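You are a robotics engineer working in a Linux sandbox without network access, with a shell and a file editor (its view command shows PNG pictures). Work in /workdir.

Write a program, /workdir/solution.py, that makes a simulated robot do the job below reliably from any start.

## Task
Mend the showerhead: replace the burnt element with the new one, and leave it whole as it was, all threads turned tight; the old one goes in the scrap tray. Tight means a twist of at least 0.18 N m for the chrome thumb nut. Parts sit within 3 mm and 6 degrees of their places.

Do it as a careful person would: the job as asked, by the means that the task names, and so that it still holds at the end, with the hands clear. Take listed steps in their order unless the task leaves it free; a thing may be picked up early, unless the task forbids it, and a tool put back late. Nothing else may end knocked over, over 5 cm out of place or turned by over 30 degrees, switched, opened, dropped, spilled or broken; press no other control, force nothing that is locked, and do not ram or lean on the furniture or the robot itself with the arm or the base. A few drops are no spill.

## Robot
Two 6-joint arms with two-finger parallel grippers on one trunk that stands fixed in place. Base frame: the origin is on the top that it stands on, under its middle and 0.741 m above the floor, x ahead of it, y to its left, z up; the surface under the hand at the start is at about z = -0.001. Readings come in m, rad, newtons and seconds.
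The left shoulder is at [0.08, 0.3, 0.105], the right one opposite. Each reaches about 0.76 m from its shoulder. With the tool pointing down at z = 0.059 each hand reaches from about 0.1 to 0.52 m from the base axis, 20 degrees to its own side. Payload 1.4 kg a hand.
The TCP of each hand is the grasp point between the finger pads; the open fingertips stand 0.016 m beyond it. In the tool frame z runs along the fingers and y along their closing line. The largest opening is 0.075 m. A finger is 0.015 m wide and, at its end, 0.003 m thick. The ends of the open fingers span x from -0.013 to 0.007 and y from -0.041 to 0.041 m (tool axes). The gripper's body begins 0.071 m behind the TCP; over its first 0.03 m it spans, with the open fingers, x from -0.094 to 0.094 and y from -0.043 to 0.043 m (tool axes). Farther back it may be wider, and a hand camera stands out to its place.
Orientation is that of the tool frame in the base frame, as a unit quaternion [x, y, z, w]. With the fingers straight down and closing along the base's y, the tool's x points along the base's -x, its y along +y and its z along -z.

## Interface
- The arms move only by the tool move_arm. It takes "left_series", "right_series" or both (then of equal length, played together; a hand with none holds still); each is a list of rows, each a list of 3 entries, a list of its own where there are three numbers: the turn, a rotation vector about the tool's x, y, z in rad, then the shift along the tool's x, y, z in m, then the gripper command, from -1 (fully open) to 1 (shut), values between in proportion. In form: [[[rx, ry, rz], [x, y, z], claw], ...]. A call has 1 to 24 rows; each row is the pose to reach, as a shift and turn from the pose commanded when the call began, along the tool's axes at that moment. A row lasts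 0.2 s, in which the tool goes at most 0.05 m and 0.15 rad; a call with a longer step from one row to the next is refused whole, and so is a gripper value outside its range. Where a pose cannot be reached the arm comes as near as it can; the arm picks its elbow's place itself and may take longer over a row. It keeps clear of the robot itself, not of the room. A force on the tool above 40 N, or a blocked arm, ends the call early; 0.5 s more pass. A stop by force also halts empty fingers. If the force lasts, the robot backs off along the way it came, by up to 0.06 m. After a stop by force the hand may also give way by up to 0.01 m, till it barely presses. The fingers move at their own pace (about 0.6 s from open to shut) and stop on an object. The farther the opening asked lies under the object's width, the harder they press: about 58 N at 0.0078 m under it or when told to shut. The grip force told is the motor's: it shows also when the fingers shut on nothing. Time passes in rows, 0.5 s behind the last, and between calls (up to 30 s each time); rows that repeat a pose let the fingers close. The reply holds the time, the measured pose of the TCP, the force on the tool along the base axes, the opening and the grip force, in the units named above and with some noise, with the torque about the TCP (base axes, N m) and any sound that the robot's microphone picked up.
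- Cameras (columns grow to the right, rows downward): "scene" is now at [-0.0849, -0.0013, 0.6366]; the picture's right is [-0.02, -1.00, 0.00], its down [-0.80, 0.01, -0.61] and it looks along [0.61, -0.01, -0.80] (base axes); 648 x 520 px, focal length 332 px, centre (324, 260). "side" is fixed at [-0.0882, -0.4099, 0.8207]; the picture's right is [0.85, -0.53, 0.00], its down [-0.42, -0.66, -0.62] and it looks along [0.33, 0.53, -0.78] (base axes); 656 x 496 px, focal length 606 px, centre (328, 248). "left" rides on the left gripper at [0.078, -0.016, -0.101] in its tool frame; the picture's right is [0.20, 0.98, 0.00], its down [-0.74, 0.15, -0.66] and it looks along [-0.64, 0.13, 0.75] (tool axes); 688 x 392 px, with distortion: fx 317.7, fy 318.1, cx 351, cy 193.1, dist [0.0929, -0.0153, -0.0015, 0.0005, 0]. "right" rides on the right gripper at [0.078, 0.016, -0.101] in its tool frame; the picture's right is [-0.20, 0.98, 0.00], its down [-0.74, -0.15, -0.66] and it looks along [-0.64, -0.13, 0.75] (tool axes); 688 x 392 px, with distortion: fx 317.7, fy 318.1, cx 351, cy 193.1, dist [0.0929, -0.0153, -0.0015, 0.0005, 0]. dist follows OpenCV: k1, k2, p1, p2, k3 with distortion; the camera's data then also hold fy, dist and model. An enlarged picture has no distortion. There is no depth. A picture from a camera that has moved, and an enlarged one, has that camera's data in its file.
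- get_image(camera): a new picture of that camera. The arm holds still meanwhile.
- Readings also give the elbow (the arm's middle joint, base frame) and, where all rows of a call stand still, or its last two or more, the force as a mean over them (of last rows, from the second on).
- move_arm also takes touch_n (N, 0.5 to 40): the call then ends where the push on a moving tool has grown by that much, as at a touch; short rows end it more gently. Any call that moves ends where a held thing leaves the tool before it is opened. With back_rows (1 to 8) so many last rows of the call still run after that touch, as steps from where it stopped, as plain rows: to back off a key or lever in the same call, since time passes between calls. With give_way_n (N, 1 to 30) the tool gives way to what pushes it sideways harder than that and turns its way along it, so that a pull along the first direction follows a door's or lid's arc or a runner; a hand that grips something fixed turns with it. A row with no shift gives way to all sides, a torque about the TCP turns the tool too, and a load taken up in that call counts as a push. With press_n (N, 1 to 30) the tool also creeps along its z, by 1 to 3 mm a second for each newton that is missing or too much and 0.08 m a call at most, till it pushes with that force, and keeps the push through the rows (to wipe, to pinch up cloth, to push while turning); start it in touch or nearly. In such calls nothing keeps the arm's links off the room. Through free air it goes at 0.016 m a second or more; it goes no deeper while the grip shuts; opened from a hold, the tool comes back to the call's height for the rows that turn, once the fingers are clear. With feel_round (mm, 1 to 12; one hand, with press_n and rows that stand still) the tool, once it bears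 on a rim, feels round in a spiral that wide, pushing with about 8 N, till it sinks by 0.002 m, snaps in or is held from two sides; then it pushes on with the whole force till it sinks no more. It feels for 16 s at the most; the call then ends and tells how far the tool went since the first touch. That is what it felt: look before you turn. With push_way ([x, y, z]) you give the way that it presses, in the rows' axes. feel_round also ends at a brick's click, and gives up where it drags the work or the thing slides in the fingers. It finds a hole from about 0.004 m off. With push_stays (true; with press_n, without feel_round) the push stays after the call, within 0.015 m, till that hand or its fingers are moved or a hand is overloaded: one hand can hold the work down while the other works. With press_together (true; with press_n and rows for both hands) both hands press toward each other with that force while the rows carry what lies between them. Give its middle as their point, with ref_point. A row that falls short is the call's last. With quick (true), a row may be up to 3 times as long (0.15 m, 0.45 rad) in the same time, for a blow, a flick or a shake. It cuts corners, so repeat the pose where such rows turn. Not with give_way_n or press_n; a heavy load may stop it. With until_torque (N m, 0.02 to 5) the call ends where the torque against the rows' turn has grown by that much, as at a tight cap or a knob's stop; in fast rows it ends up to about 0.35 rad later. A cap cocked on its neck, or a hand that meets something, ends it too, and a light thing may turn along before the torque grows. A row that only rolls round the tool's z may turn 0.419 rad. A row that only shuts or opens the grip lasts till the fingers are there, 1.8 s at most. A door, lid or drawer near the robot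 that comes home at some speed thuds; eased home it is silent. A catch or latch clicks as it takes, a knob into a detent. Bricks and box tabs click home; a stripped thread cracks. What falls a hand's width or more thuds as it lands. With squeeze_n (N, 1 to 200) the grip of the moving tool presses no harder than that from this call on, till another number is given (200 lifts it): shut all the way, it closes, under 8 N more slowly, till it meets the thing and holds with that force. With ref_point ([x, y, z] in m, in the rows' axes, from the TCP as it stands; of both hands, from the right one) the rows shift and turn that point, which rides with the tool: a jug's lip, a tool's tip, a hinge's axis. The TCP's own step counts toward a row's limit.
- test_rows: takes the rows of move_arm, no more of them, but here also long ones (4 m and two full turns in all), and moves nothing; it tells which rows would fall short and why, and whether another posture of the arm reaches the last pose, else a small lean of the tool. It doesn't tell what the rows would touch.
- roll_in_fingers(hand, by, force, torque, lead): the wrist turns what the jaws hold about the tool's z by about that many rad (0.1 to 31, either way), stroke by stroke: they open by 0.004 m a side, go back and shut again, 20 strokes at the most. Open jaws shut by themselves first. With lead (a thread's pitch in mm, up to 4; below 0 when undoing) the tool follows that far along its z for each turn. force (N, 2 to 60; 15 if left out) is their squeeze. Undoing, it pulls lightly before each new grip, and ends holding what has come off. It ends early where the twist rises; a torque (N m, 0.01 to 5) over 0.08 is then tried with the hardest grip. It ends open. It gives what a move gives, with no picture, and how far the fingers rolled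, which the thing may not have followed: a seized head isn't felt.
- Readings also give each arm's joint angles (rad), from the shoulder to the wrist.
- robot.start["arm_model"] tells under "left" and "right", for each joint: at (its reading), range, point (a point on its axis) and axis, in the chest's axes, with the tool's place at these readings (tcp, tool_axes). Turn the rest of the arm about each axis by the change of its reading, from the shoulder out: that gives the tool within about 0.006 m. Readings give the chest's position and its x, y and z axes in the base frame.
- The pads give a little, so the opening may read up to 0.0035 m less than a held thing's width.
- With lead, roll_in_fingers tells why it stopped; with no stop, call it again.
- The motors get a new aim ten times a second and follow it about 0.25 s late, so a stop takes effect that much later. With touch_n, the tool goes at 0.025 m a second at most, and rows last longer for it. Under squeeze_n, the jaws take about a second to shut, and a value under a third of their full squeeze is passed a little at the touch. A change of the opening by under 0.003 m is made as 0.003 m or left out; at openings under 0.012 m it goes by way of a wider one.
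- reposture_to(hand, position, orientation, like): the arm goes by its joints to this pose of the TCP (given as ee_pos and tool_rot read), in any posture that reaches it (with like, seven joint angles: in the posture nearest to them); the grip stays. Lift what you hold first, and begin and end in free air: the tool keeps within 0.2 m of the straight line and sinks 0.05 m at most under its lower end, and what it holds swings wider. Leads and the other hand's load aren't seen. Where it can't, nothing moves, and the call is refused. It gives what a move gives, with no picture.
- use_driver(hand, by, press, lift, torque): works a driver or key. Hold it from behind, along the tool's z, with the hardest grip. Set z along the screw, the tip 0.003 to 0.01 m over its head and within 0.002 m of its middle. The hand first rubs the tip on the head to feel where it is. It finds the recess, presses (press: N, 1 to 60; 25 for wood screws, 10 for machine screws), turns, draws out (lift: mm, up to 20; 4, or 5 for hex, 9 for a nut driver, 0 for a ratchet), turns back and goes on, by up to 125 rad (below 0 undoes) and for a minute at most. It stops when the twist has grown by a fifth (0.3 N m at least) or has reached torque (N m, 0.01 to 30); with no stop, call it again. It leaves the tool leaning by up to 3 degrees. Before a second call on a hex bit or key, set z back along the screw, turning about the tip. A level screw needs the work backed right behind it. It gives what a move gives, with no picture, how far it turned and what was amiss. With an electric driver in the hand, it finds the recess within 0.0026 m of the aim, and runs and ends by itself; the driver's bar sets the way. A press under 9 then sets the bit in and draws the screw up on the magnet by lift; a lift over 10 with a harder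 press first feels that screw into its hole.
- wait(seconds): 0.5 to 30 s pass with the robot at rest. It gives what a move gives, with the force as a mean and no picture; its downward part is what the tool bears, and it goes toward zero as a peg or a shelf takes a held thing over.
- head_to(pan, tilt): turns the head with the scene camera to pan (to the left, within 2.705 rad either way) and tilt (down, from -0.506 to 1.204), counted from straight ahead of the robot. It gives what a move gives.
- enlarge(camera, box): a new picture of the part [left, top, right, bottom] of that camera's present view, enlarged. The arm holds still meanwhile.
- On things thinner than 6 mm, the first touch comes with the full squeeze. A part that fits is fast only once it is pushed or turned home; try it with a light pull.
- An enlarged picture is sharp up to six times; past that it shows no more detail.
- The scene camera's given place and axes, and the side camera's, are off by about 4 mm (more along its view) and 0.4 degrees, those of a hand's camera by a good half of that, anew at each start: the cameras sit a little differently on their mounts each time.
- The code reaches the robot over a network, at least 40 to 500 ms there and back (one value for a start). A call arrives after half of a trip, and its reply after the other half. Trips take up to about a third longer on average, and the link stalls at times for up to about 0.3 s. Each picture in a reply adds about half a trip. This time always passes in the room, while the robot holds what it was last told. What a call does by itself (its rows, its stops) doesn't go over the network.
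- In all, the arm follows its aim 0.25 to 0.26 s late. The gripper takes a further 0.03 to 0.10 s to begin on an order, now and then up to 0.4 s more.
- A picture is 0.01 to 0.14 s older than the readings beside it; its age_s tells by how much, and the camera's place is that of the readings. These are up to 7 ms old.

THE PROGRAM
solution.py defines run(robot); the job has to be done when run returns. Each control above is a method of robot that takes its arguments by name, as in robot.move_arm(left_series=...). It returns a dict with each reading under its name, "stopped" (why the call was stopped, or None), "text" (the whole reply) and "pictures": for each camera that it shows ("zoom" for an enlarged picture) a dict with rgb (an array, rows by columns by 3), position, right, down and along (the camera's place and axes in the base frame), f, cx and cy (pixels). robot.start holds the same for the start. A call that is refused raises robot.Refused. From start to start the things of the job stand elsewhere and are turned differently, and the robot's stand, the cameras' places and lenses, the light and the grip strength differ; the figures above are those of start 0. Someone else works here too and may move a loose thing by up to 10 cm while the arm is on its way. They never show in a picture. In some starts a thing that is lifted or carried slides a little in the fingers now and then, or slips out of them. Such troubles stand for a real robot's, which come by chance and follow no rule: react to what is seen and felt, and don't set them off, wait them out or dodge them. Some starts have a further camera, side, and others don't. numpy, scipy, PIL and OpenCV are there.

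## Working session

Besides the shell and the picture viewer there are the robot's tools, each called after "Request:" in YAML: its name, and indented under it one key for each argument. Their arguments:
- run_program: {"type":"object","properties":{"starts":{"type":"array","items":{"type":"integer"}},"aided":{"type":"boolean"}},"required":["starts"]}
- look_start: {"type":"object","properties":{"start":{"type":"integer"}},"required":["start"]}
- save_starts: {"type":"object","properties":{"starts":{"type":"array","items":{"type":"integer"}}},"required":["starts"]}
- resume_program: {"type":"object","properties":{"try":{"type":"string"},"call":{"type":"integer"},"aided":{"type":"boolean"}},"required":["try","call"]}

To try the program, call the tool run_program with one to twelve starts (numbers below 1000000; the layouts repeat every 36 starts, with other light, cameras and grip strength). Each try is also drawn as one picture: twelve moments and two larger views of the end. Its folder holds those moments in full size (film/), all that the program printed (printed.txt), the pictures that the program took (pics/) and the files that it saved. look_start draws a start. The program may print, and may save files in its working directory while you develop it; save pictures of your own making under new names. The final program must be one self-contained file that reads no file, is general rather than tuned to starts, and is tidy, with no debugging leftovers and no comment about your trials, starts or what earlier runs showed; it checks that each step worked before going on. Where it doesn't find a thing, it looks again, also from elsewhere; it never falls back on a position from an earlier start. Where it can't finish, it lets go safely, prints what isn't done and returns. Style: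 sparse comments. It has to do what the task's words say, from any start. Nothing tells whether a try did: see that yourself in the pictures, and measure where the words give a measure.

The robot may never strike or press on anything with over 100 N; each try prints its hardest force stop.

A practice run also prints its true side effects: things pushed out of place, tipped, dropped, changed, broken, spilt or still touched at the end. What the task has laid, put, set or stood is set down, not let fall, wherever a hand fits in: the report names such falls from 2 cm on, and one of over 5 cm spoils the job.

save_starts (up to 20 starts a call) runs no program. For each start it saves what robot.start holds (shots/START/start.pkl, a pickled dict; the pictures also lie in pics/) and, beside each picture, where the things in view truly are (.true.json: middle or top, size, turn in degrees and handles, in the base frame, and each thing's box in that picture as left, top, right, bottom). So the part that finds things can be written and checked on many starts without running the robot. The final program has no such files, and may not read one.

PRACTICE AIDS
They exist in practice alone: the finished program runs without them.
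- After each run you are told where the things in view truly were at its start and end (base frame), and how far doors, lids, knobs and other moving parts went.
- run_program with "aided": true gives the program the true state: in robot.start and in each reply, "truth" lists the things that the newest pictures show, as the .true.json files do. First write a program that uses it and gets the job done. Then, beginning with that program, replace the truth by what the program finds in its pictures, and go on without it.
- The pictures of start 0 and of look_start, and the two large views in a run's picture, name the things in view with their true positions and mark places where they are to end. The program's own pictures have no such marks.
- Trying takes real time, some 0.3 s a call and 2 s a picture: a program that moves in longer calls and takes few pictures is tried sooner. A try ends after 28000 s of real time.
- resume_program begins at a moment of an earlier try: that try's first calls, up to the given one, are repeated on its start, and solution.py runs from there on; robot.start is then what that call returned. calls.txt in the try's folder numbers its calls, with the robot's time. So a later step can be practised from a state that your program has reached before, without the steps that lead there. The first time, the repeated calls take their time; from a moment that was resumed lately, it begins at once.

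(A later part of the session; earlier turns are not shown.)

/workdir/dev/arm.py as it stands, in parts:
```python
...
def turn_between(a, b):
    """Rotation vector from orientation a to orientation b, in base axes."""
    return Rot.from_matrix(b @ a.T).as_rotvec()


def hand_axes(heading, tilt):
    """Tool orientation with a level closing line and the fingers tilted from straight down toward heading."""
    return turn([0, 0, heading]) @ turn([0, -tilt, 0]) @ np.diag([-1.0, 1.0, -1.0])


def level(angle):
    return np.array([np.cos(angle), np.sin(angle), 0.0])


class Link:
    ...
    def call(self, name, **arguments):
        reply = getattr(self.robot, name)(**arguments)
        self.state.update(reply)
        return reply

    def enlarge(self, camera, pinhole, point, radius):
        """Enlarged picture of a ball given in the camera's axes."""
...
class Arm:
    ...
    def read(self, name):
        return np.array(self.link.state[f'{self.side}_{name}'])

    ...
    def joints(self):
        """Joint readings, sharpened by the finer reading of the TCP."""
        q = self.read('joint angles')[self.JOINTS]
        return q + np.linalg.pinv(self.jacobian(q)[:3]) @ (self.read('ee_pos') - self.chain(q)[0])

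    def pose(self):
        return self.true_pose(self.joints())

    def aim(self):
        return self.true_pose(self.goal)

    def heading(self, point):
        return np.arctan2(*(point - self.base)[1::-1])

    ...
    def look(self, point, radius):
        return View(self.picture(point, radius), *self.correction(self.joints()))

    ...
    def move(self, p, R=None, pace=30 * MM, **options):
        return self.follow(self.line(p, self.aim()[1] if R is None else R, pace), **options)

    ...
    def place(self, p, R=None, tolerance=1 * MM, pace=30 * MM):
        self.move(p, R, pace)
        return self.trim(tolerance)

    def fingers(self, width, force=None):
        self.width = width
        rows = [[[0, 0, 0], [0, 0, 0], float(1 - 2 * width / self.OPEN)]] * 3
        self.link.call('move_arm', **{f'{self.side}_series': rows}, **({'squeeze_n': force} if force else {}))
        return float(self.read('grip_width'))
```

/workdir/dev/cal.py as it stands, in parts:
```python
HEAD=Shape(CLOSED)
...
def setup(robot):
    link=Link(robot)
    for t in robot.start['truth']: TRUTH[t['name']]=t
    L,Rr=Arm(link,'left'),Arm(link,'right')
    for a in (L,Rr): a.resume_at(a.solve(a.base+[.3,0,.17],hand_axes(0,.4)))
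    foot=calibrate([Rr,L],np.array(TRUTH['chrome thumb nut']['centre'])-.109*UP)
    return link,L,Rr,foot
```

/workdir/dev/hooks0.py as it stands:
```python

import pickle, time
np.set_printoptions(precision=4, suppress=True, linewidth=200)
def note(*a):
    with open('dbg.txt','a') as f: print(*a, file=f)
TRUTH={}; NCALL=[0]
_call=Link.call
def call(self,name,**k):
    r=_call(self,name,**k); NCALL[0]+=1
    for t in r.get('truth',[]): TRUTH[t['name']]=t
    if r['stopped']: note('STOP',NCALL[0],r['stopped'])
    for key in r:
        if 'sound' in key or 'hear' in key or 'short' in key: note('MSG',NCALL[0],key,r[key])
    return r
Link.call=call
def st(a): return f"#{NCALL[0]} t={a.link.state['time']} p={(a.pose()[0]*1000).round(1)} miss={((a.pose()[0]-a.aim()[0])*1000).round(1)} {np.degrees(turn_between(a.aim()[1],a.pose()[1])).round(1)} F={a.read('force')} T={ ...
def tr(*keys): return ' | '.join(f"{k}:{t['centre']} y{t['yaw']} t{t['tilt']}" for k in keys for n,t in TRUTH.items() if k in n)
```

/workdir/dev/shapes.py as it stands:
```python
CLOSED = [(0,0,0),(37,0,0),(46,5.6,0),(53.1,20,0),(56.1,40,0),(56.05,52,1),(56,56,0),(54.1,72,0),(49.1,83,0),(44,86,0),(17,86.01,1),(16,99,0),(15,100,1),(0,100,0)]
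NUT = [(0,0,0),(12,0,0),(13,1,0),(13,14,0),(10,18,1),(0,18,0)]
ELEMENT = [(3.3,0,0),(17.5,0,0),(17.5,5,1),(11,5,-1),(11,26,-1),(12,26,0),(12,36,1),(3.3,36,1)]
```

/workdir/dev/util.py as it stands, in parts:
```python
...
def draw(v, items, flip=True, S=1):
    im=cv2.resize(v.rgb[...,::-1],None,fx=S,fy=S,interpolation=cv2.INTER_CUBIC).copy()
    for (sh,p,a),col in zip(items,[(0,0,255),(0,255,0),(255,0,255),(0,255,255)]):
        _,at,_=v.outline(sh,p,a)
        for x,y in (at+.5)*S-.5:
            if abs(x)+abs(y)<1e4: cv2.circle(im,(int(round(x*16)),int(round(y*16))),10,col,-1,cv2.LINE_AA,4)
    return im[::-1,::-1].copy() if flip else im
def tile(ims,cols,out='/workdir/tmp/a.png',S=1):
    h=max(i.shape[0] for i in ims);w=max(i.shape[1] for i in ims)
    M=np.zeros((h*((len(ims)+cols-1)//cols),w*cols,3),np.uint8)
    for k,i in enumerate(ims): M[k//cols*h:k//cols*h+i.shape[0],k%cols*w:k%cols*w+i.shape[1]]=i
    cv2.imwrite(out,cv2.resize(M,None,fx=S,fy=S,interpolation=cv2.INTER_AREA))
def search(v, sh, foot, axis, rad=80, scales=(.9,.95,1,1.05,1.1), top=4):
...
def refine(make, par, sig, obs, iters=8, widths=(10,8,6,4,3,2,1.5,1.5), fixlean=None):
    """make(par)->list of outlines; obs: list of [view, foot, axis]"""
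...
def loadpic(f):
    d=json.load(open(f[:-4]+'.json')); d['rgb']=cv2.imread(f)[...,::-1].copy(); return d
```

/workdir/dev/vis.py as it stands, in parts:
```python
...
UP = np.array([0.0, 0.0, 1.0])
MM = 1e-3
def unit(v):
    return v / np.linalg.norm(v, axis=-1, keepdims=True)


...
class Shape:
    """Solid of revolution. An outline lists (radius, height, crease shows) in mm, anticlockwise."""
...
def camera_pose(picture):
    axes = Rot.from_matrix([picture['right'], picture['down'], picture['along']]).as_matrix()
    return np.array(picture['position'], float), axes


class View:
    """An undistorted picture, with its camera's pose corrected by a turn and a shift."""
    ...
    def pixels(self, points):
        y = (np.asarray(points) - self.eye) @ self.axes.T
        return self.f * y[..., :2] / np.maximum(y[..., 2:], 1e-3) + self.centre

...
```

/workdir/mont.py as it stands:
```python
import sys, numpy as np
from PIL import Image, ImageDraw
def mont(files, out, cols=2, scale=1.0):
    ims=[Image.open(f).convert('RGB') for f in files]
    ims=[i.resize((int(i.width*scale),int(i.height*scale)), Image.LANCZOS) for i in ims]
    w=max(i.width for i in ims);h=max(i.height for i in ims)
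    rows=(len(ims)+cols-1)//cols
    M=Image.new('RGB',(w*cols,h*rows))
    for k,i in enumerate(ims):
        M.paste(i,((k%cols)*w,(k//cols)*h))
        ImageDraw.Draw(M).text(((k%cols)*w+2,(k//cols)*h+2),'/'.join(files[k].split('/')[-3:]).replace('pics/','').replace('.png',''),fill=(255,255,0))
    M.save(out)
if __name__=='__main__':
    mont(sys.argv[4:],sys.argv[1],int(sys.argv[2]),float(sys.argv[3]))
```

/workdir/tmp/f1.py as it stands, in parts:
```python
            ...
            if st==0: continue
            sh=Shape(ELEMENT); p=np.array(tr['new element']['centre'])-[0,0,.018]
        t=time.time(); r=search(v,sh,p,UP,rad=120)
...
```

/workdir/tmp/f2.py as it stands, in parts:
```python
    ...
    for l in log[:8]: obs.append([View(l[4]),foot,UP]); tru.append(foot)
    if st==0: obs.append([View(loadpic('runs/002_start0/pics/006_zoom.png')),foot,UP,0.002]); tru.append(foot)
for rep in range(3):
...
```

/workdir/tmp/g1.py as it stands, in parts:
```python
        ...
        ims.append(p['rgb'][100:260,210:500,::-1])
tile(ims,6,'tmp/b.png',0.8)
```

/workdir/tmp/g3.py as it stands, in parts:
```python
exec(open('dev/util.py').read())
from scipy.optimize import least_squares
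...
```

```bash
cd /workdir && tail -n +25 runs/010_start6/dbg.txt; python3 mont.py tmp/a.png 2 1 $(ls runs/010_start6/pics/*zoom.png | sed -n '11,12p;22p') runs/010_start6/film/11*
```

```text
[True, True, True, True, True, True, True, True, True, True, True, True, True, True, True]
#33 t=66.7 p=[282.5  18.4 114.5] miss=[-0.1 -0.9 -0.3] [-0.2  0.1 -0. ] F=[-0.2  0.  -0.3] T=[ 0.01  0.02 -0.02] w=0.045 gf=0.0
#35 t=69.2 p=[282.6  18.6 114.5] miss=[-0.  -0.7 -0.3] [-0.1  0.  -0.1] F=[-0.5  0.4  0.4] T=[-0.01  0.12  0.  ] w=0.0248 gf=29.8
nut:[0.28, 0.015, 0.106] y-106.0 t0 | body:[0.273, -0.012, 0.052] y-106.0 t0 | plate:[0.28, 0.015, 0.07] y-106.0 t0
-0.56 #37 t=71.6 p=[282.   18.3 114.3] miss=[-0.5 -1.  -0.4] [-0.3  0.3 -0.4] F=[ 1.6 -1.3  0.1] T=[-0.04  0.04 -0.04] w=0.0248 gf=29.5
       nut:[0.28, 0.015, 0.106] y-104.0 t0 | body:[0.273, -0.012, 0.052] y-104.0 t0 | plate:[0.28, 0.015, 0.07] y-104.0 t0
-0.52 #39 t=74.0 p=[282.9  17.5 114.5] miss=[ 0.5 -1.7 -0.3] [-0.2  0.3 -0.1] F=[ 1.8 -1.2  0.1] T=[-0.01 -0.08  0.04] w=0.0248 gf=30.0
       nut:[0.281, 0.014, 0.106] y-101.0 t0 | body:[0.275, -0.013, 0.052] y-101.0 t0 | plate:[0.281, 0.014, 0.07] y-101.0 t0
-0.48 #41 t=76.3 p=[283.   17.5 114.4] miss=[ 0.7 -1.7 -0.3] [-0.5  0.  -0. ] F=[ 1.9 -0.6 -2.4] T=[-0.02  0.02  0.  ] w=0.0248 gf=30.2
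       nut:[0.281, 0.014, 0.106] y-99.0 t0 | body:[0.277, -0.013, 0.052] y-99.0 t0 | plate:[0.282, 0.014, 0.07] y-99.0 t0
-0.44 #43 t=78.7 p=[283.   17.9 114.5] miss=[ 0.8 -1.3 -0.2] [-0.4  0.1 -0.1] F=[ 0.3 -1.5  0.3] T=[-0.04  0.   -0.02] w=0.0248 gf=30.3
       nut:[0.282, 0.014, 0.106] y-97.0 t0 | body:[0.278, -0.013, 0.052] y-97.0 t0 | plate:[0.282, 0.014, 0.07] y-97.0 t0
-0.4 #45 t=81.0 p=[283.6  18.2 114.3] miss=[ 1.5 -1.  -0.5] [-0.4  0.  -0.1] F=[-1.   0.4 -0.5] T=[-0.01  0.02  0.04] w=0.0248 gf=29.9
       nut:[0.282, 0.015, 0.106] y-94.0 t0 | body:[0.28, -0.013, 0.052] y-95.0 t0 | plate:[0.282, 0.015, 0.07] y-95.0 t0
-0.36 #47 t=83.4 p=[283.8  18.2 114.2] miss=[ 1.8 -0.9 -0.5] [-0.3  0.1  0.2] F=[ 0.6 -0.6  0.3] T=[-0.04  0.03 -0.05] w=0.0248 gf=29.8
       nut:[0.282, 0.015, 0.106] y-92.0 t0 | body:[0.281, -0.013, 0.052] y-92.0 t0 | plate:[0.282, 0.015, 0.07] y-92.0 t0
-0.32 #49 t=85.7 p=[283.2  18.4 114.3] miss=[ 1.4 -0.7 -0.4] [-0.3  0.1  0. ] F=[ 0.2 -0.8 -0.9] T=[-0.02 -0.01 -0.04] w=0.0248 gf=29.7
       nut:[0.282, 0.015, 0.106] y-90.0 t0 | body:[0.282, -0.013, 0.052] y-90.0 t0 | plate:[0.282, 0.015, 0.07] y-90.0 t0
-0.2 #51 t=88.3 p=[281.2  19.1 114.4] miss=[-0.3  0.2 -0.4] [ 0.   0.3 -0.3] F=[-0.5  1.6 -0.9] T=[-0.06  0.06 -0.03] w=0.0248 gf=29.6
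       nut:[0.28, 0.016, 0.106] y-83.0 t0 | body:[0.284, -0.011, 0.052] y-83.0 t0 | plate:[0.28, 0.016, 0.07] y-83.0 t0
0.0 #53 t=90.9 p=[280.8  17.3 114.6] miss=[-0.2 -1.3 -0.2] [-0.3  0.2 -0.3] F=[ 0.1  0.  -2.1] T=[-0.04 -0.01 -0.03] w=0.0248 gf=30.1
       nut:[0.28, 0.014, 0.106] y-72.0 t0 | body:[0.289, -0.012, 0.052] y-72.0 t0 | plate:[0.28, 0.014, 0.07] y-72.0 t0
0.2 #55 t=93.4 p=[279.9  18.2 114.3] miss=[-0.6 -0.  -0.4] [-0.2  0.1 -0.2] F=[-1.  -0.3  0.9] T=[-0.01 -0.01  0.  ] w=0.0248 gf=30.0
       nut:[0.279, 0.015, 0.106] y-60.0 t0 | body:[0.293, -0.01, 0.052] y-61.0 t0 | plate:[0.279, 0.015, 0.07] y-61.0 t0
0.4 #57 t=96.0 p=[280.1  17.  114.4] miss=[-0.2 -0.7 -0.3] [-0.3 -0.2 -0.4] F=[-0.4  0.2  1.1] T=[ 0.04 -0.04 -0.05] w=0.0248 gf=29.4
       nut:[0.28, 0.014, 0.106] y-49.0 t0 | body:[0.298, -0.007, 0.052] y-49.0 t0 | plate:[0.28, 0.014, 0.07] y-49.0 t0
0.6 #59 t=98.5 p=[280.9  16.4 114.5] miss=[ 0.9 -0.8 -0.3] [-0.2 -0.2 -0.1] F=[-0.1 -0.8  0.9] T=[ 0.05 -0.02 -0.02] w=0.0248 gf=29.9
       nut:[0.281, 0.014, 0.106] y-37.0 t0 | body:[0.303, -0.003, 0.052] y-37.0 t0 | plate:[0.281, 0.014, 0.07] y-37.0 t0
2.49 times; it has an f, cx and cy of its own
```

View /workdir/tmp/a.png

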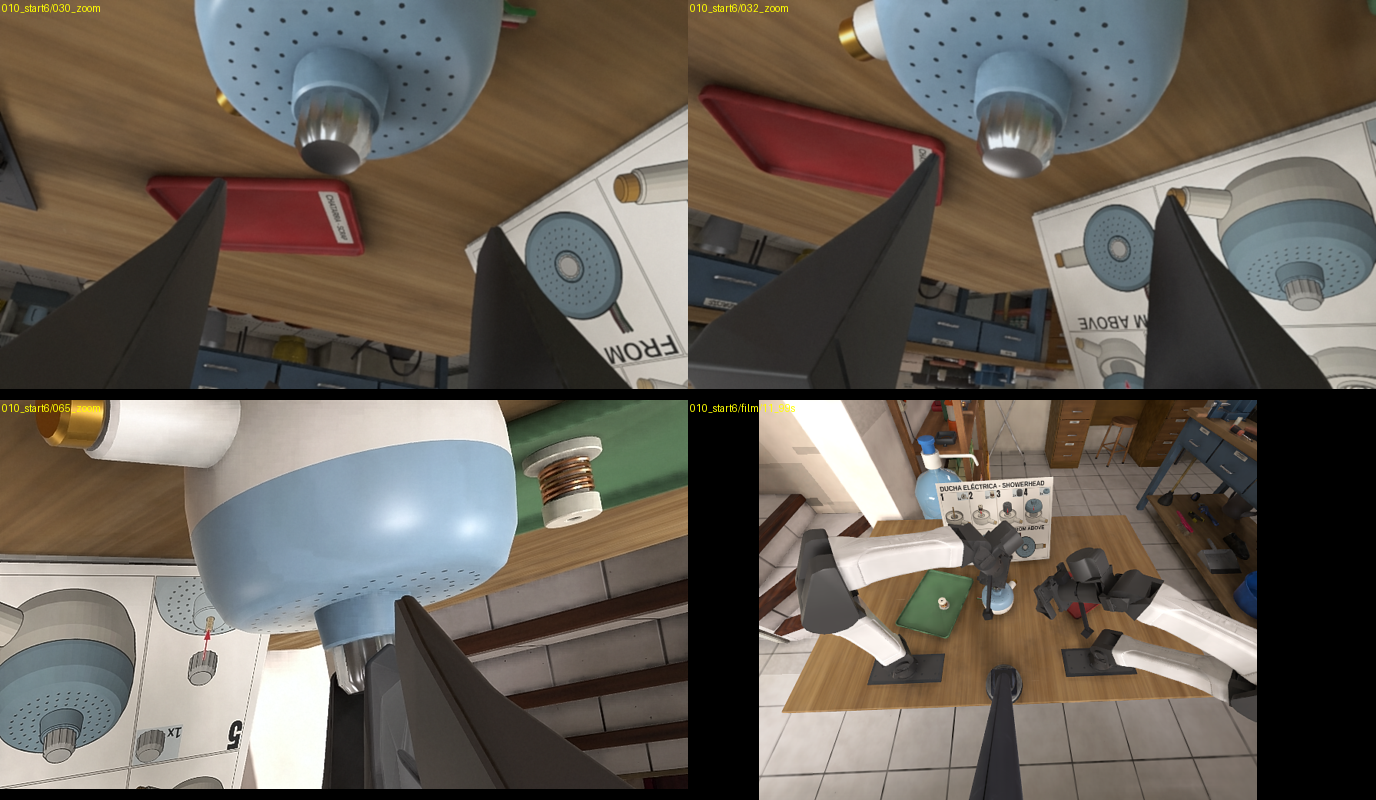

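```bash
cd /workdir && cat > tmp/f4.py <<'E'
exec(open('dev/util.py').read())
H=Shape(CLOSED)
log,tr=pickle.load(open('runs/007_start0/log.pkl','rb'))
foot=np.array(tr['chrome thumb nut']['centre'])-[0,0,.109]
ims=[]
for pic in (log[1][4],loadpic('runs/002_start0/pics/006_zoom.png')):
    v=View(pic); f,a,s=v.search(H,foot,UP,.03,.08,[-.01,0,.01])
    d=np.array([np.cos(np.radians(-84)),np.sin(np.radians(-84)),0]); d=unit(d-a*(d@a))
    r,z=np.meshgrid(np.arange(-60,120,.25),np.arange(125,-5,-.25))
    px=v.pixels(f+r[...,None]*MM*d+z[...,None]*MM*a).astype(np.float32)
    im=cv2.remap(v.rgb[...,::-1],px,None,cv2.INTER_CUBIC)
    for k in range(0,720,40): im[:,k]//=2; cv2.putText(im,str(k//4-60),(k,10),0,.35,(0,255,255))
    for k in range(20,520,40): im[k]//=2; cv2.putText(im,str(125-k//4),(0,k),0,.35,(0,255,255))
    ims.append(im)
tile(ims,2)
def make(x): return [[(3.3,0,0),(x[0]-.6,0,0),(x[0],.6,0),(x[0],x[1]-.6,0),(x[0]-.6,x[1],1),(11,x[1],-1),(11,x[2],-1),(x[3]-.6,x[2],0),(x[3],x[2]+.6,0),(x[3],35.4,0),(x[3]-.6,36,1),(x[4],36,1)]]
x=[17.5,5,26,12,3.4]; obs=[]
log,tr=pickle.load(open('runs/007_start6/log.pkl','rb')); e=np.array(tr['new element']['centre'])-[0,0,.018]
for pic,p,ln in [(log[8][4],e,.05),(log[9][4],e,.05),(log[0][4],e,.1),(log[2][4],e,.1),(loadpic('runs/010_start6/pics/065_zoom.png'),e,.1),(loadpic('runs/002_start0/pics/007_zoom.png'),np.array([.283,.291,.003]),.002)]:
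    v=View(pic); f,a,s=v.search(Shape(*make(x)),p,UP,.06,ln,np.arange(-3,4)*.01); obs.append([v,f,a,ln]); print(s,(f-p)*1000)
x,s=refine(make,x,1,obs,widths=(4,3,3,2,2,1.5,1.5)); print(x,s)
sh=Shape(*make(x)); cr=[]
for o in obs:
    c=o[0].pixels(o[1]+o[2]*.018); k=.028*o[0].f/np.linalg.norm(o[1]-o[0].eye); S=160/k
    im=draw(o[0],[(sh,o[1],o[2])],False,S); cr.append(cv2.getRectSubPix(im,(320,320),tuple(c*S)))
tile(cr,3,'tmp/b.png')
E
python3 tmp/f4.py
```

```text
0.4987057704720741 [-10.8934   2.016    7.9651]
0.5334055032721466 [-10.6088   1.3082  12.5371]
0.5048176151504703 [-29.6232   7.0069 -13.8754]
0.570882863594859 [ -0.0805 -36.402  -14.2411]
0.6060199467301775 [  2.7877 -14.1482 -36.4419]
0.33834004311726856 [-18.2389 -16.8872  34.8755]
[19.2499  4.4473 25.5059 13.7629  4.0874] [0.0525 0.0556 0.0489 0.0379 0.036 ]
```

View /workdir/tmp/a.png

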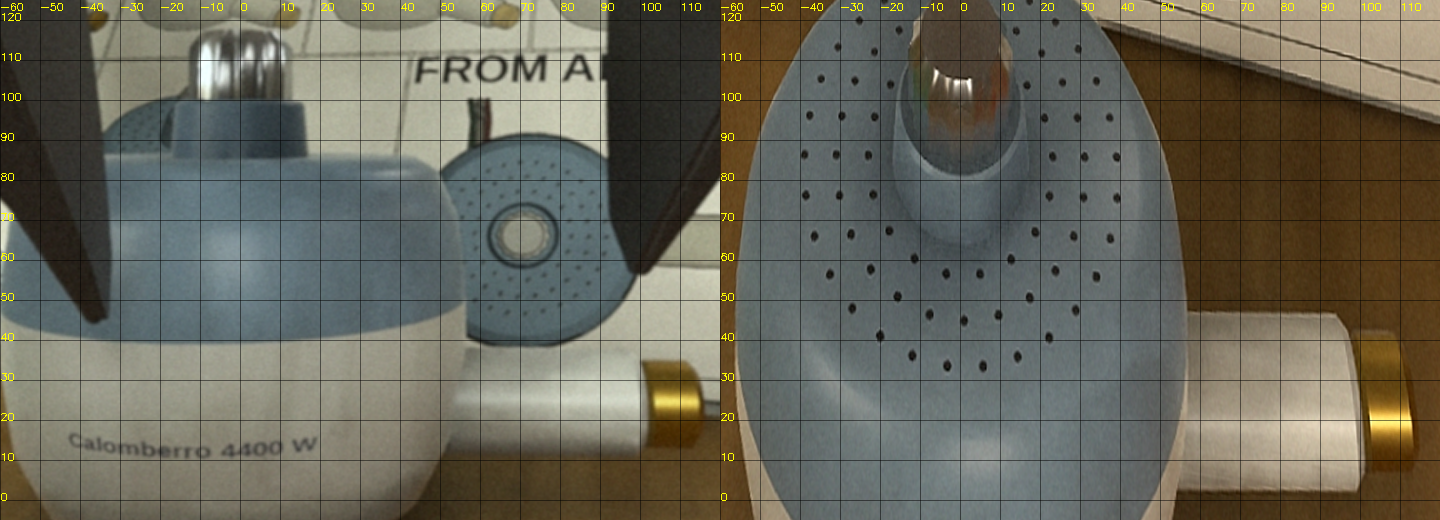

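View /workdir/tmp/b.png

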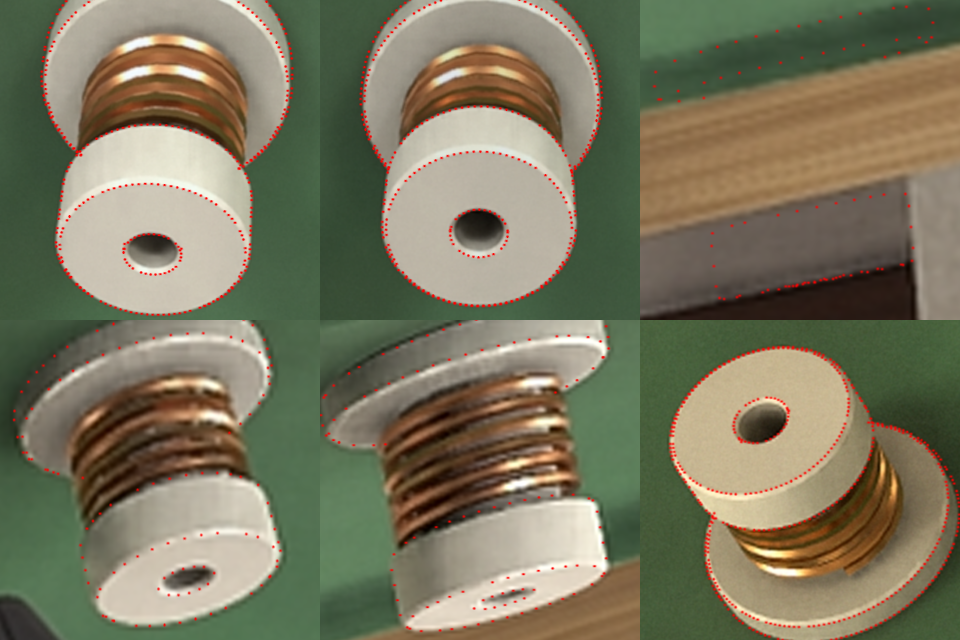

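```bash
cd /workdir
cat > dev/e7.py <<'E'

def run(robot):
    link,L,Rr,foot=setup(robot)
    yaw=np.radians(TRUTH['shower head body']['yaw'])
    R=hand_axes(yaw+np.pi,np.radians(40)); hold=foot+.086*level(yaw)+.032*UP
    Rr.move(hold+.08*UP+.02*level(yaw),R); Rr.fingers(.05); Rr.place(hold,R,pace=.015); Rr.look(hold,.1)
    Rr.fingers(0,30); note('hold',st(Rr))
    def scene(): 
        p=robot.start['pictures']['scene']; e,ax=camera_pose(p); link.enlarge('scene',p,ax@(foot+.08*UP-e),.12); note('      ',tr('nut','body','plate'))
    a=L.heading(foot)-.2; tilt=np.radians(30)
    def at(h,z): return foot+z*UP-3*MM*level(a+h), hand_axes(a+h,tilt)
    L.move(*at(0,.15)); L.fingers(.04); z=.1195
    L.move(*at(-.8,.14))
    for k in range(16):
        L.place(*at(-.8,z),pace=.01)
        L.fingers(0,30); note(k,st(L))
        if k==0:
            for h in np.arange(-.76,-.5,.04):
                L.move(*at(h,z)); note(round(h,2),st(L)); note('     R',st(Rr)); scene()
        L.move(*at(.8,z)); note(st(L))
        L.move(*at(.8,z+.006)); note('pull',st(L)); scene()
        if L.pose()[0][2]>L.aim()[0][2]-.002: break
        L.move(*at(.8,z))
        L.fingers(.04)
        z=.1195+TRUTH['chrome thumb nut']['centre'][2]-TRUTH['pale blue spray plate']['centre'][2]-.036
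E
cat dev/vis.py dev/shapes.py dev/arm.py dev/hooks0.py dev/cal.py dev/e7.py > solution.py
```

```text
(no output)
```

Request:
run_program:
  starts: [6]
  aided: true

```text
start 6: the program ran to its end; ended at 440 s after 199 calls; force stops 0; side effects: sh body is still touched; picture: runs/011_start6/film.png
truly, at the start (base frame, m): shower head body middle [0.273, -0.012, 0.052], turned -106.0 degrees; pale blue spray plate middle [0.281, 0.015, 0.07], turned -106.0 degrees; new element middle [0.281, 0.213, 0.019], turned 70.0 degrees; chrome thumb nut middle [0.281, 0.015, 0.106], turned -106.0 degrees; scrap tray inside top [0.312, -0.269, 0.001], turned -58.0 degrees; scrap tray middle [0.312, -0.269, 0.003], turned -58.0 degrees; shower parts tray middle [0.302, 0.242, 0.003], turned -107.0 degrees; shower head leaflet middle [0.582, 0.006, 0.129], turned -86.0 degrees
truly, at the end (base frame, m): shower head body middle [0.27, -0.01, 0.052], turned -108.0 degrees; pale blue spray plate middle [0.278, 0.016, 0.07], turned -108.0 degrees; new element middle [0.281, 0.213, 0.019], turned 70.0 degrees; chrome thumb nut middle [0.279, 0.016, 0.11], turned -134.0 degrees; scrap tray middle [0.312, -0.269, 0.003], turned -58.0 degrees; shower parts tray middle [0.302, 0.242, 0.003], turned -107.0 degrees; shower head leaflet middle [0.582, 0.006, 0.129], turned -86.0 degrees
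```

```bash
cd /workdir && tail -n +25 runs/011_start6/dbg.txt | sed 's/| plate.*//' | cut -c1-170; python3 mont.py tmp/a.png 3 0.7 $(ls runs/011_start6/pics/*zoom.png | sed -n '13,14p;$p')
```

```text
hold #34 t=67.2 p=[259.4 -66.8  27.9] miss=[ 0.1 -0.2  0.1] [ 0.1 -0.1 -0.1] F=[-0.5 -0.5 -0.3] T=[-0.02 -0.04  0.08] w=0.0255 gf=26.7
0 #41 t=84.2 p=[285.4  19.1 115.4] miss=[1.3 0.2 0.1] [-0.4 -0.4  0.3] F=[ 1.5 -0.6 -0.1] T=[-0.04  0.   -0.06] w=0.0251 gf=29.0
-0.76 #42 t=86.2 p=[284.   18.2 115.3] miss=[ 0.1 -0.7  0. ] [-0.4 -0.1 -0.7] F=[0.9 0.1 0.8] T=[-0.07  0.01 -0.12] w=0.025 gf=28.4
     R #42 t=86.2 p=[259.2 -66.8  27.9] miss=[-0.1 -0.2  0.1] [ 0.1 -0.1 -0.1] F=[ 0.5 -0.4  0.2] T=[-0.01  0.07  0.04] w=0.0255 gf=27.0
       nut:[0.281, 0.015, 0.106] y-109.0 t0 | body:[0.272, -0.012, 0.052] y-109.0 t0 
-0.72 #44 t=88.5 p=[283.8  18.3 115.2] miss=[-0.  -0.6 -0.1] [-0.4  0.1 -0.4] F=[-0.5  1.7  0.2] T=[-0.1  -0.01 -0.02] w=0.025 gf=28.3
     R #44 t=88.5 p=[259.2 -66.7  27.9] miss=[-0.2 -0.1  0.1] [ 0.1 -0.1 -0.1] F=[0.6 0.6 0.1] T=[-0.02  0.11  0.01] w=0.0255 gf=26.4
       nut:[0.281, 0.015, 0.106] y-109.0 t0 | body:[0.272, -0.012, 0.052] y-109.0 t0 
-0.68 #46 t=90.9 p=[283.8  18.4 115.1] miss=[ 0.1 -0.6 -0.2] [-0.1  0.3 -0.5] F=[ 2.9 -0.4  2.2] T=[-0.1   0.03 -0.03] w=0.0249 gf=27.6
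     R #46 t=90.9 p=[259.2 -66.7  27.9] miss=[-0.2 -0.1  0.1] [ 0.1 -0.1 -0.1] F=[-0.1 -0.6  0.5] T=[ 0.14 -0.03  0.04] w=0.0255 gf=26.7
       nut:[0.281, 0.015, 0.106] y-109.0 t0 | body:[0.272, -0.012, 0.052] y-109.0 t0 
-0.64 #48 t=93.2 p=[284.   19.2 115.1] miss=[ 0.4  0.2 -0.2] [-0.2  0.3 -0.2] F=[-0.7  0.6  0.2] T=[-0.07 -0.1  -0.01] w=0.0248 gf=27.8
     R #48 t=93.2 p=[259.2 -66.7  27.9] miss=[-0.2 -0.1  0.1] [ 0.1 -0.1 -0.1] F=[0.6 0.2 0. ] T=[0.14 0.03 0.05] w=0.0255 gf=26.7
       nut:[0.281, 0.015, 0.106] y-109.0 t0 | body:[0.272, -0.012, 0.052] y-109.0 t0 
-0.6 #50 t=95.6 p=[283.8  19.5 115.1] miss=[ 0.3  0.5 -0.2] [-0.2  0.  -0.1] F=[2.1 1.2 0.9] T=[ 0.03  0.12 -0.11] w=0.0248 gf=27.1
     R #50 t=95.6 p=[259.2 -66.7  27.9] miss=[-0.2 -0.1  0.1] [ 0.1 -0.1 -0.1] F=[-0.5 -0.5 -0.7] T=[-0.04 -0.14  0.14] w=0.0255 gf=26.6
       nut:[0.281, 0.015, 0.106] y-109.0 t0 | body:[0.272, -0.012, 0.052] y-109.0 t0 
-0.56 #52 t=98.0 p=[284.2  20.2 115.2] miss=[ 0.8  1.2 -0.1] [ 0.1  0.2 -0.5] F=[0.  2.1 1.3] T=[-0.03  0.06 -0.05] w=0.0246 gf=26.7
     R #52 t=98.0 p=[259.2 -66.7  27.9] miss=[-0.2 -0.1  0.1] [ 0.1 -0.1 -0.1] F=[-0.6 -0.8  0.1] T=[ 0.11 -0.05  0.06] w=0.0255 gf=26.1
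       nut:[0.281, 0.015, 0.106] y-108.0 t0 | body:[0.272, -0.012, 0.052] y-109.0 t0 
-0.52 #54 t=100.3 p=[283.9  20.6 115.2] miss=[ 0.6  1.6 -0.1] [-0.2  0.1 -0.7] F=[0.2 0.9 1. ] T=[-0.04  0.05 -0.13] w=0.0248 gf=27.2
     R #54 t=100.3 p=[259.2 -66.7  27.9] miss=[-0.2 -0.1  0.1] [ 0.1 -0.1 -0.1] F=[ 0.3  0.3 -0.1] T=[ 0.08 -0.07  0.14] w=0.0255 gf=27.0
       nut:[0.281, 0.015, 0.106] y-108.0 t0 | body:[0.272, -0.012, 0.052] y-109.0 t0 
#56 t=104.9 p=[281.9  17.8 115.2] miss=[ 1.7  0.9 -0.1] [ 0.  -0.4 -0. ] F=[0.  0.2 0.3] T=[ 0.15  0.04 -0.01] w=0.0248 gf=27.8
pull #57 t=106.8 p=[278.5  19.7 116.6] miss=[-1.8  2.8 -4.7] [ 0.6  0.5 -0.3] F=[-0.2 -0.2 -5.2] T=[ 0.01 -0.06 -0.01] w=0.0248 gf=28.1
       nut:[0.278, 0.017, 0.107] y-53.0 t1 | body:[0.269, -0.009, 0.053] y-108.0 t1 
1 #64 t=121.5 p=[283.4  19.6 115.1] miss=[-0.7  0.7 -0.2] [0.2 0.2 0. ] F=[ 0.3 -0.5  0.6] T=[0.01 0.11 0.  ] w=0.0248 gf=28.3
#65 t=126.3 p=[280.1  18.9 115.2] miss=[-0.1  2.  -0.1] [ 0.3  0.3 -0.5] F=[ 0.7 -0.1 -0.3] T=[ 0.07  0.02 -0.06] w=0.0248 gf=28.5
pull #66 t=128.3 p=[278.9  19.6 116.5] miss=[-1.3  2.7 -4.8] [ 0.4  0.6 -0.5] F=[-0.7  0.2 -5.6] T=[ 0.06 -0.04 -0.01] w=0.0248 gf=27.9
       nut:[0.278, 0.017, 0.107] y39.0 t0 | body:[0.269, -0.009, 0.053] y-108.0 t0 
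2 #73 t=143.2 p=[282.7  19.4 115.1] miss=[-1.4  0.5 -0.2] [-0.1  0.4 -0.2] F=[ 0.8 -0.1 -0.3] T=[-0.01  0.06 -0.04] w=0.0246 gf=28.8
#74 t=148.0 p=[279.7  18.9 115.6] miss=[-0.5  2.   0.3] [ 0.4  0.2 -0.3] F=[-0.2 -0.4  0.4] T=[ 0.15  0.04 -0.05] w=0.0246 gf=28.8
pull #75 t=149.9 p=[279.6  18.9 115.8] miss=[-0.6  2.  -5.5] [ 0.3  0.2 -0.3] F=[-1.6  1.3 -3.7] T=[ 0.05 -0.07 -0.05] w=0.0246 gf=28.9
       nut:[0.279, 0.016, 0.106] y130.0 t0 | body:[0.27, -0.01, 0.052] y-108.0 t0 
3 #81 t=162.6 p=[283.2  19.3 115.9] miss=[-0.9  0.4  0.6] [-0.1  0.2 -0.1] F=[-0.1  0.  -0.9] T=[ 0.    0.04 -0.01] w=0.0246 gf=28.5
#82 t=167.3 p=[280.3  18.8 116.3] miss=[0.1 1.9 1. ] [ 0.4 -0.  -0.1] F=[1.  0.5 0.3] T=[0.11 0.01 0.  ] w=0.0246 gf=29.1
pull #83 t=169.3 p=[279.5  19.1 116.7] miss=[-0.7  2.2 -4.6] [ 0.4  0.1 -0.2] F=[-0.6 -0.3 -5.2] T=[ 0.   -0.14 -0.05] w=0.0246 gf=28.7
       nut:[0.279, 0.016, 0.107] y-139.0 t0 | body:[0.27, -0.01, 0.052] y-108.0 t0 
4 #89 t=182.0 p=[282.9  19.5 115.4] miss=[-1.2  0.6 -0.9] [-0.   0.2 -0.4] F=[ 0.3 -0.7 -0.4] T=[-0.06  0.05  0.02] w=0.0246 gf=29.0
#90 t=186.8 p=[279.6  18.9 115.9] miss=[-0.6  2.  -0.4] [ 0.5  0.5 -0.5] F=[1.1 0.3 0.2] T=[ 0.07 -0.02 -0.03] w=0.0246 gf=29.4
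pull #91 t=188.7 p=[279.3  18.8 116.2] miss=[-0.9  1.9 -6.1] [ 0.5  0.4 -0.5] F=[ 0.4 -0.1 -4.3] T=[-0.01 -0.05  0.  ] w=0.0246 gf=29.1
       nut:[0.279, 0.016, 0.107] y-48.0 t0 | body:[0.27, -0.01, 0.052] y-108.0 t0 
5 #96 t=199.4 p=[282.8  18.9 115.9] miss=[-1.3  0.  -0.4] [ 0.1  0.3 -0. ] F=[ 0.3 -1.1  1.2] T=[ 0.01  0.02 -0.01] w=0.0246 gf=29.7
#97 t=204.2 p=[279.8  18.3 116.4] miss=[-0.4  1.4  0.1] [ 0.4  0.2 -0.4] F=[ 1.3 -0.8  0.4] T=[ 0.08  0.02 -0.05] w=0.0246 gf=29.2
pull #98 t=206.1 p=[280.   18.6 116.6] miss=[-0.2  1.7 -5.7] [ 0.4  0.2 -0.3] F=[ 0.   0.  -4.8] T=[ 0.   -0.03 -0.01] w=0.0246 gf=29.4
       nut:[0.279, 0.016, 0.107] y43.0 t0 | body:[0.271, -0.011, 0.052] y-108.0 t0 
6 #105 t=220.7 p=[283.9  19.4 117.2] miss=[-0.2  0.5  0.9] [-0.1  0.2 -0.2] F=[-0.4  0.6  0.6] T=[-0.02  0.02  0.01] w=0.0246 gf=27.8
#106 t=225.5 p=[280.5  18.2 117.3] miss=[0.3 1.3 1. ] [ 0.3 -0.3 -0.2] F=[0.  0.6 0.3] T=[ 0.07 -0.02 -0.02] w=0.0246 gf=28.3
pull #107 t=227.5 p=[280.7  18.5 117.6] miss=[ 0.5  1.6 -4.7] [ 0.3 -0.2 -0.2] F=[ 0.8  1.4 -2.8] T=[ 0.01 -0.1   0.02] w=0.0246 gf=28.1
       nut:[0.28, 0.016, 0.107] y134.0 t0 | body:[0.271, -0.011, 0.052] y-109.0 t0 
7 #117 t=248.2 p=[283.3  19.1 115.6] miss=[-0.8  0.2 -0.7] [-0.   0.2  0.3] F=[0.  0.4 0. ] T=[-0.03 -0.01 -0.02] w=0.0246 gf=29.6
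#118 t=253.0 p=[279.6  18.2 116.1] miss=[-0.6  1.3 -0.2] [ 0.7  0.2 -0.6] F=[ 1.2 -1.2  0.7] T=[ 0.05  0.01 -0.04] w=0.0248 gf=30.2
pull #119 t=254.9 p=[279.7  18.4 116.2] miss=[-0.5  1.5 -6.1] [ 0.8  0.2 -0.5] F=[-0.5  1.7 -3.4] T=[-0.03 -0.04 -0.02] w=0.0248 gf=29.7
       nut:[0.28, 0.016, 0.107] y-136.0 t0 | body:[0.271, -0.011, 0.052] y-109.0 t0 
8 #127 t=271.5 p=[283.2  18.7 116.2] miss=[-0.9 -0.2 -0.1] [ 0.2  0.1 -0.4] F=[-0.4  0.9  0.1] T=[-0.01 -0.03  0.  ] w=0.0248 gf=30.0
#128 t=276.3 p=[280.4  18.4 116.5] miss=[0.2 1.5 0.2] [ 0.6 -0.2 -0.3] F=[ 0.2 -0.1 -0.6] T=[ 0.09  0.   -0.03] w=0.0246 gf=29.4
pull #129 t=278.2 p=[278.8  20.4 118.7] miss=[-1.4  3.4 -3.6] [ 1.   0.4 -0.4] F=[-0.1 -0.5 -5.6] T=[ 0.05 -0.07  0.  ] w=0.0246 gf=29.4
       nut:[0.278, 0.018, 0.11] y-46.0 t1 | body:[0.269, -0.008, 0.054] y-108.0 t1 
9 #135 t=290.9 p=[282.4  18.7 116.6] miss=[-1.7 -0.2 -0.7] [ 0.3  0.5 -0.2] F=[ 1.3 -0.1  0. ] T=[0.02 0.08 0.02] w=0.0246 gf=28.8
#136 t=295.7 p=[279.4  19.  116.7] miss=[-0.8  2.1 -0.6] [ 0.5  0.1 -0.6] F=[ 0.8 -1.   0.8] T=[ 0.08  0.05 -0.04] w=0.0246 gf=29.1
pull #137 t=297.6 p=[278.2  19.5 117.2] miss=[-2.   2.6 -6.1] [ 0.6  0.4 -0.5] F=[ 0.  -0.5 -5.1] T=[ 0.08 -0.03 -0.02] w=0.0246 gf=29.2
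       nut:[0.278, 0.017, 0.108] y45.0 t0 | body:[0.269, -0.009, 0.052] y-108.0 t0 
10 #143 t=310.2 p=[281.8  19.9 116.5] miss=[-2.3  1.  -0.8] [0.4 0.3 0. ] F=[-0.2 -2.4  0.5] T=[0.02 0.01 0.01] w=0.0248 gf=27.8
#144 t=315.0 p=[279.2  20.  116.7] miss=[-1.   3.1 -0.6] [ 0.8  0.1 -0.3] F=[0.3 0.3 0.4] T=[ 0.1   0.04 -0.03] w=0.0248 gf=28.0
pull #145 t=317.0 p=[279.2  20.1 116.9] miss=[-1.   3.2 -6.4] [ 0.8  0.  -0.4] F=[-0.6  0.  -1.6] T=[ 0.04 -0.03 -0.01] w=0.0248 gf=27.5
       nut:[0.279, 0.016, 0.108] y134.0 t0 | body:[0.27, -0.01, 0.052] y-108.0 t0 
11 #154 t=335.3 p=[282.4  18.8 117.3] miss=[-1.7 -0.1 -0. ] [-0.1  0.3  0.1] F=[1.  0.  0.5] T=[-0.02 -0.01  0.01] w=0.0246 gf=28.0
#155 t=340.1 p=[280.5  19.  117.8] miss=[0.3 2.1 0.5] [0.8 0.2 0. ] F=[ 0.5 -0.9 -0.5] T=[ 0.   -0.01 -0.01] w=0.0246 gf=28.0
pull #156 t=342.1 p=[280.3  18.9 118.1] miss=[ 0.1  1.9 -5.2] [ 0.7  0.2 -0. ] F=[ 0.4  1.1 -3.9] T=[ 0.   -0.02  0.03] w=0.0246 gf=27.7
       nut:[0.279, 0.016, 0.109] y-135.0 t0 | body:[0.27, -0.01, 0.052] y-108.0 t0 
12 #166 t=362.6 p=[283.5  19.4 117.3] miss=[-0.6  0.5 -0. ] [ 0.1  0.4 -0.1] F=[0.3 0.2 0.8] T=[0.03 0.13 0.07] w=0.0248 gf=30.0
#167 t=367.4 p=[280.1  18.4 117.9] miss=[-0.1  1.5  0.6] [ 0.8  0.2 -0.4] F=[ 0.6 -0.3 -0.5] T=[ 0.06  0.02 -0.03] w=0.0246 gf=28.8
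pull #168 t=369.4 p=[279.7  18.7 118.4] miss=[-0.5  1.7 -4.9] [ 0.8  0.3 -0.4] F=[-1.   1.4 -5.1] T=[ 0.04 -0.06 -0.02] w=0.0246 gf=29.8
       nut:[0.279, 0.016, 0.109] y-45.0 t0 | body:[0.27, -0.01, 0.052] y-108.0 t0 
13 #178 t=389.9 p=[283.1  19.4 118. ] miss=[-1.   0.5 -0.3] [ 0.1  0.2 -0.1] F=[-0.5  1.8  0.8] T=[-0.04 -0.04 -0.01] w=0.0246 gf=29.2
#179 t=394.6 p=[279.7  19.  118.2] miss=[-0.5  2.1 -0.1] [ 0.5  0.1 -0.1] F=[-0.3  2.  -0.4] T=[ 0.03  0.03 -0.03] w=0.0246 gf=29.1
pull #180 t=396.6 p=[279.4  19.7 118.9] miss=[-0.8  2.7 -5.4] [ 0.6  0.3 -0.1] F=[-0.8  0.4 -4.3] T=[ 0.05 -0.07  0.05] w=0.0246 gf=28.8
       nut:[0.279, 0.016, 0.109] y46.0 t0 | body:[0.27, -0.01, 0.052] y-108.0 t0 
14 #186 t=409.2 p=[283.2  19.4 118.9] miss=[-0.9  0.5  0.7] [-0.3  0.4 -0. ] F=[-1.1 -0.6 -0.3] T=[-0.04  0.05  0.02] w=0.0248 gf=28.8
#187 t=414.0 p=[279.7  18.9 119.2] miss=[-0.5  2.   0.9] [ 0.5  0.1 -0.2] F=[-0.3  1.8 -0.3] T=[ 0.04  0.03 -0.02] w=0.0246 gf=29.1
pull #188 t=416.0 p=[279.9  19.7 119.6] miss=[-0.3  2.8 -4.7] [ 0.5  0.2 -0.1] F=[-0.4  0.1 -4.1] T=[ 0.02 -0.04  0.04] w=0.0246 gf=28.3
       nut:[0.279, 0.016, 0.109] y136.0 t0 | body:[0.27, -0.01, 0.052] y-108.0 t0 
15 #194 t=428.9 p=[283.2  19.1 118.5] miss=[-0.9  0.2  0.2] [-0.2  0.4 -0.3] F=[-0.6  0.5  0. ] T=[0.01 0.05 0.  ] w=0.0248 gf=29.3
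#195 t=433.6 p=[279.3  17.9 118.9] miss=[-0.9  1.   0.6] [ 0.4 -0.3 -0.4] F=[1.1 1.1 1. ] T=[ 0.09 -0.02 -0.01] w=0.0246 gf=29.1
pull #196 t=435.6 p=[279.   19.6 120.4] miss=[-1.2  2.6 -3.9] [ 0.7  0.1 -0.3] F=[-0.6  1.3 -4.9] T=[ 0.03 -0.05  0.  ] w=0.0246 gf=29.1
       nut:[0.278, 0.017, 0.111] y-134.0 t1 | body:[0.27, -0.009, 0.053] y-108.0 t1 
```

View /workdir/tmp/a.png

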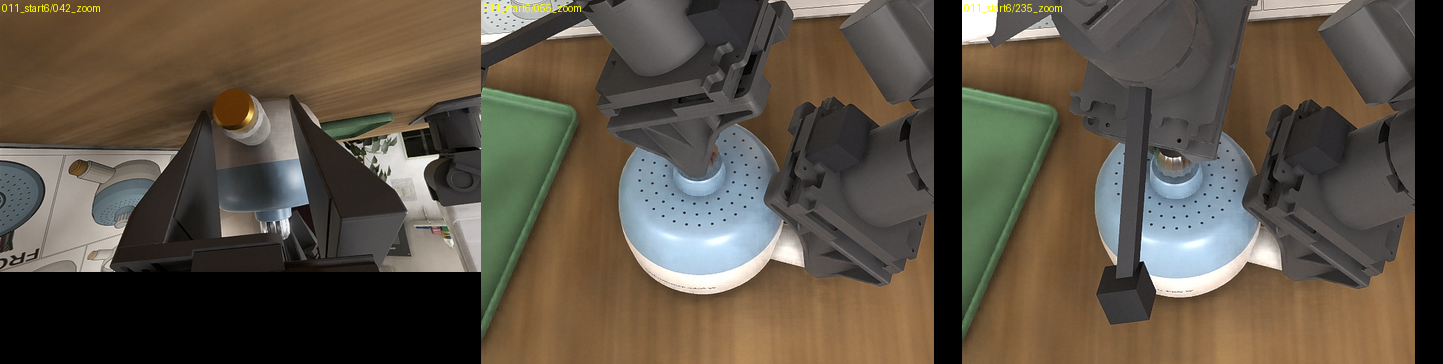

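```bash
cd /workdir
cat > dev/e8.py <<'E'

def run(robot):
    link,L,Rr,foot=setup(robot)
    yaw=np.radians(TRUTH['shower head body']['yaw'])
    R=hand_axes(yaw+np.pi,np.radians(40)); hold=foot+.086*level(yaw)+.032*UP
    Rr.move(hold+.08*UP+.02*level(yaw),R); Rr.fingers(.05); Rr.place(hold,R,pace=.015)
    Rr.fingers(0,40); note('truth in move', 'truth' in link.call('wait',seconds=.5))
    def rep(tag):
        link.call('wait',seconds=.5)
        p=robot.start['pictures']['scene']; e,ax=camera_pose(p); link.enlarge('scene',p,ax@(foot+.11*UP-e),.04)
        n,b=TRUTH['chrome thumb nut'],TRUTH['shower head body']
        note(tag,'nut-body',(n['yaw']-b['yaw']+180)%360-180,'body',b['yaw'],'lag',np.degrees(turn_between(L.aim()[1],L.pose()[1]))[2].round(1),'TzL',L.read('torque')[2],'TzR',(Rr.read('torque')[2]+np.cross(Rr.pose()[0]-foot,Rr.read('force'))[2]).round(2),'w',L.read('grip_width'),L.read('gripper_force'),'dq',((L.joints()-L.goal)*1000).round())
    a=L.heading(foot)-.2; tilt=np.radians(30)
    def at(h,z=.1195): return foot+z*UP-3*MM*level(a+h), hand_axes(a+h,tilt)
    L.move(*at(0,.135)); foot=L.look(foot+.07*UP,.06).search(HEAD,foot,UP,.01,.01)[0]
    L.fingers(.04); L.move(*at(-.6,.135)); L.place(*at(-.6),pace=.01); L.fingers(0,200); rep('grip')
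    for h in np.r_[np.arange(-.52,0,.08),.3,.6]:
        L.move(*at(h)); rep(round(np.degrees(h+.6)))
    for h in np.r_[.3,0,-.2,np.arange(-.3,-1.3,-.08)]:
        L.move(*at(h)); rep(round(np.degrees(h+.6)))
    for h in np.arange(-1.2,-.3,.1):
        L.move(*at(h)); rep(round(np.degrees(h+.6)))
E
cat dev/vis.py dev/shapes.py dev/arm.py dev/hooks0.py dev/cal.py dev/e8.py > solution.py
```

```text
(no output)
```

Request:
run_program:
  starts: [6]
  aided: true

```text
start 6: the program ran to its end; ended at 211 s after 146 calls; force stops 0; side effects: sh body is still touched; sh nut is still touched; picture: runs/012_start6/film.png
truly, at the start (base frame, m): shower head body middle [0.273, -0.012, 0.052], turned -106.0 degrees; pale blue spray plate middle [0.281, 0.015, 0.07], turned -106.0 degrees; new element middle [0.281, 0.213, 0.019], turned 70.0 degrees; chrome thumb nut middle [0.281, 0.015, 0.106], turned -106.0 degrees; scrap tray inside top [0.312, -0.269, 0.001], turned -58.0 degrees; scrap tray middle [0.312, -0.269, 0.003], turned -58.0 degrees; shower parts tray middle [0.302, 0.242, 0.003], turned -107.0 degrees; shower head leaflet middle [0.582, 0.006, 0.129], turned -86.0 degrees
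truly, at the end (base frame, m): shower head body middle [0.272, -0.011, 0.052], turned -109.0 degrees; pale blue spray plate middle [0.281, 0.015, 0.07], turned -109.0 degrees; new element middle [0.281, 0.213, 0.019], turned 70.0 degrees; chrome thumb nut middle [0.281, 0.015, 0.106], turned -74.0 degrees; scrap tray middle [0.312, -0.269, 0.003], turned -58.0 degrees; shower parts tray middle [0.302, 0.242, 0.003], turned -107.0 degrees; shower head leaflet middle [0.582, 0.006, 0.129], turned -86.0 degrees
```

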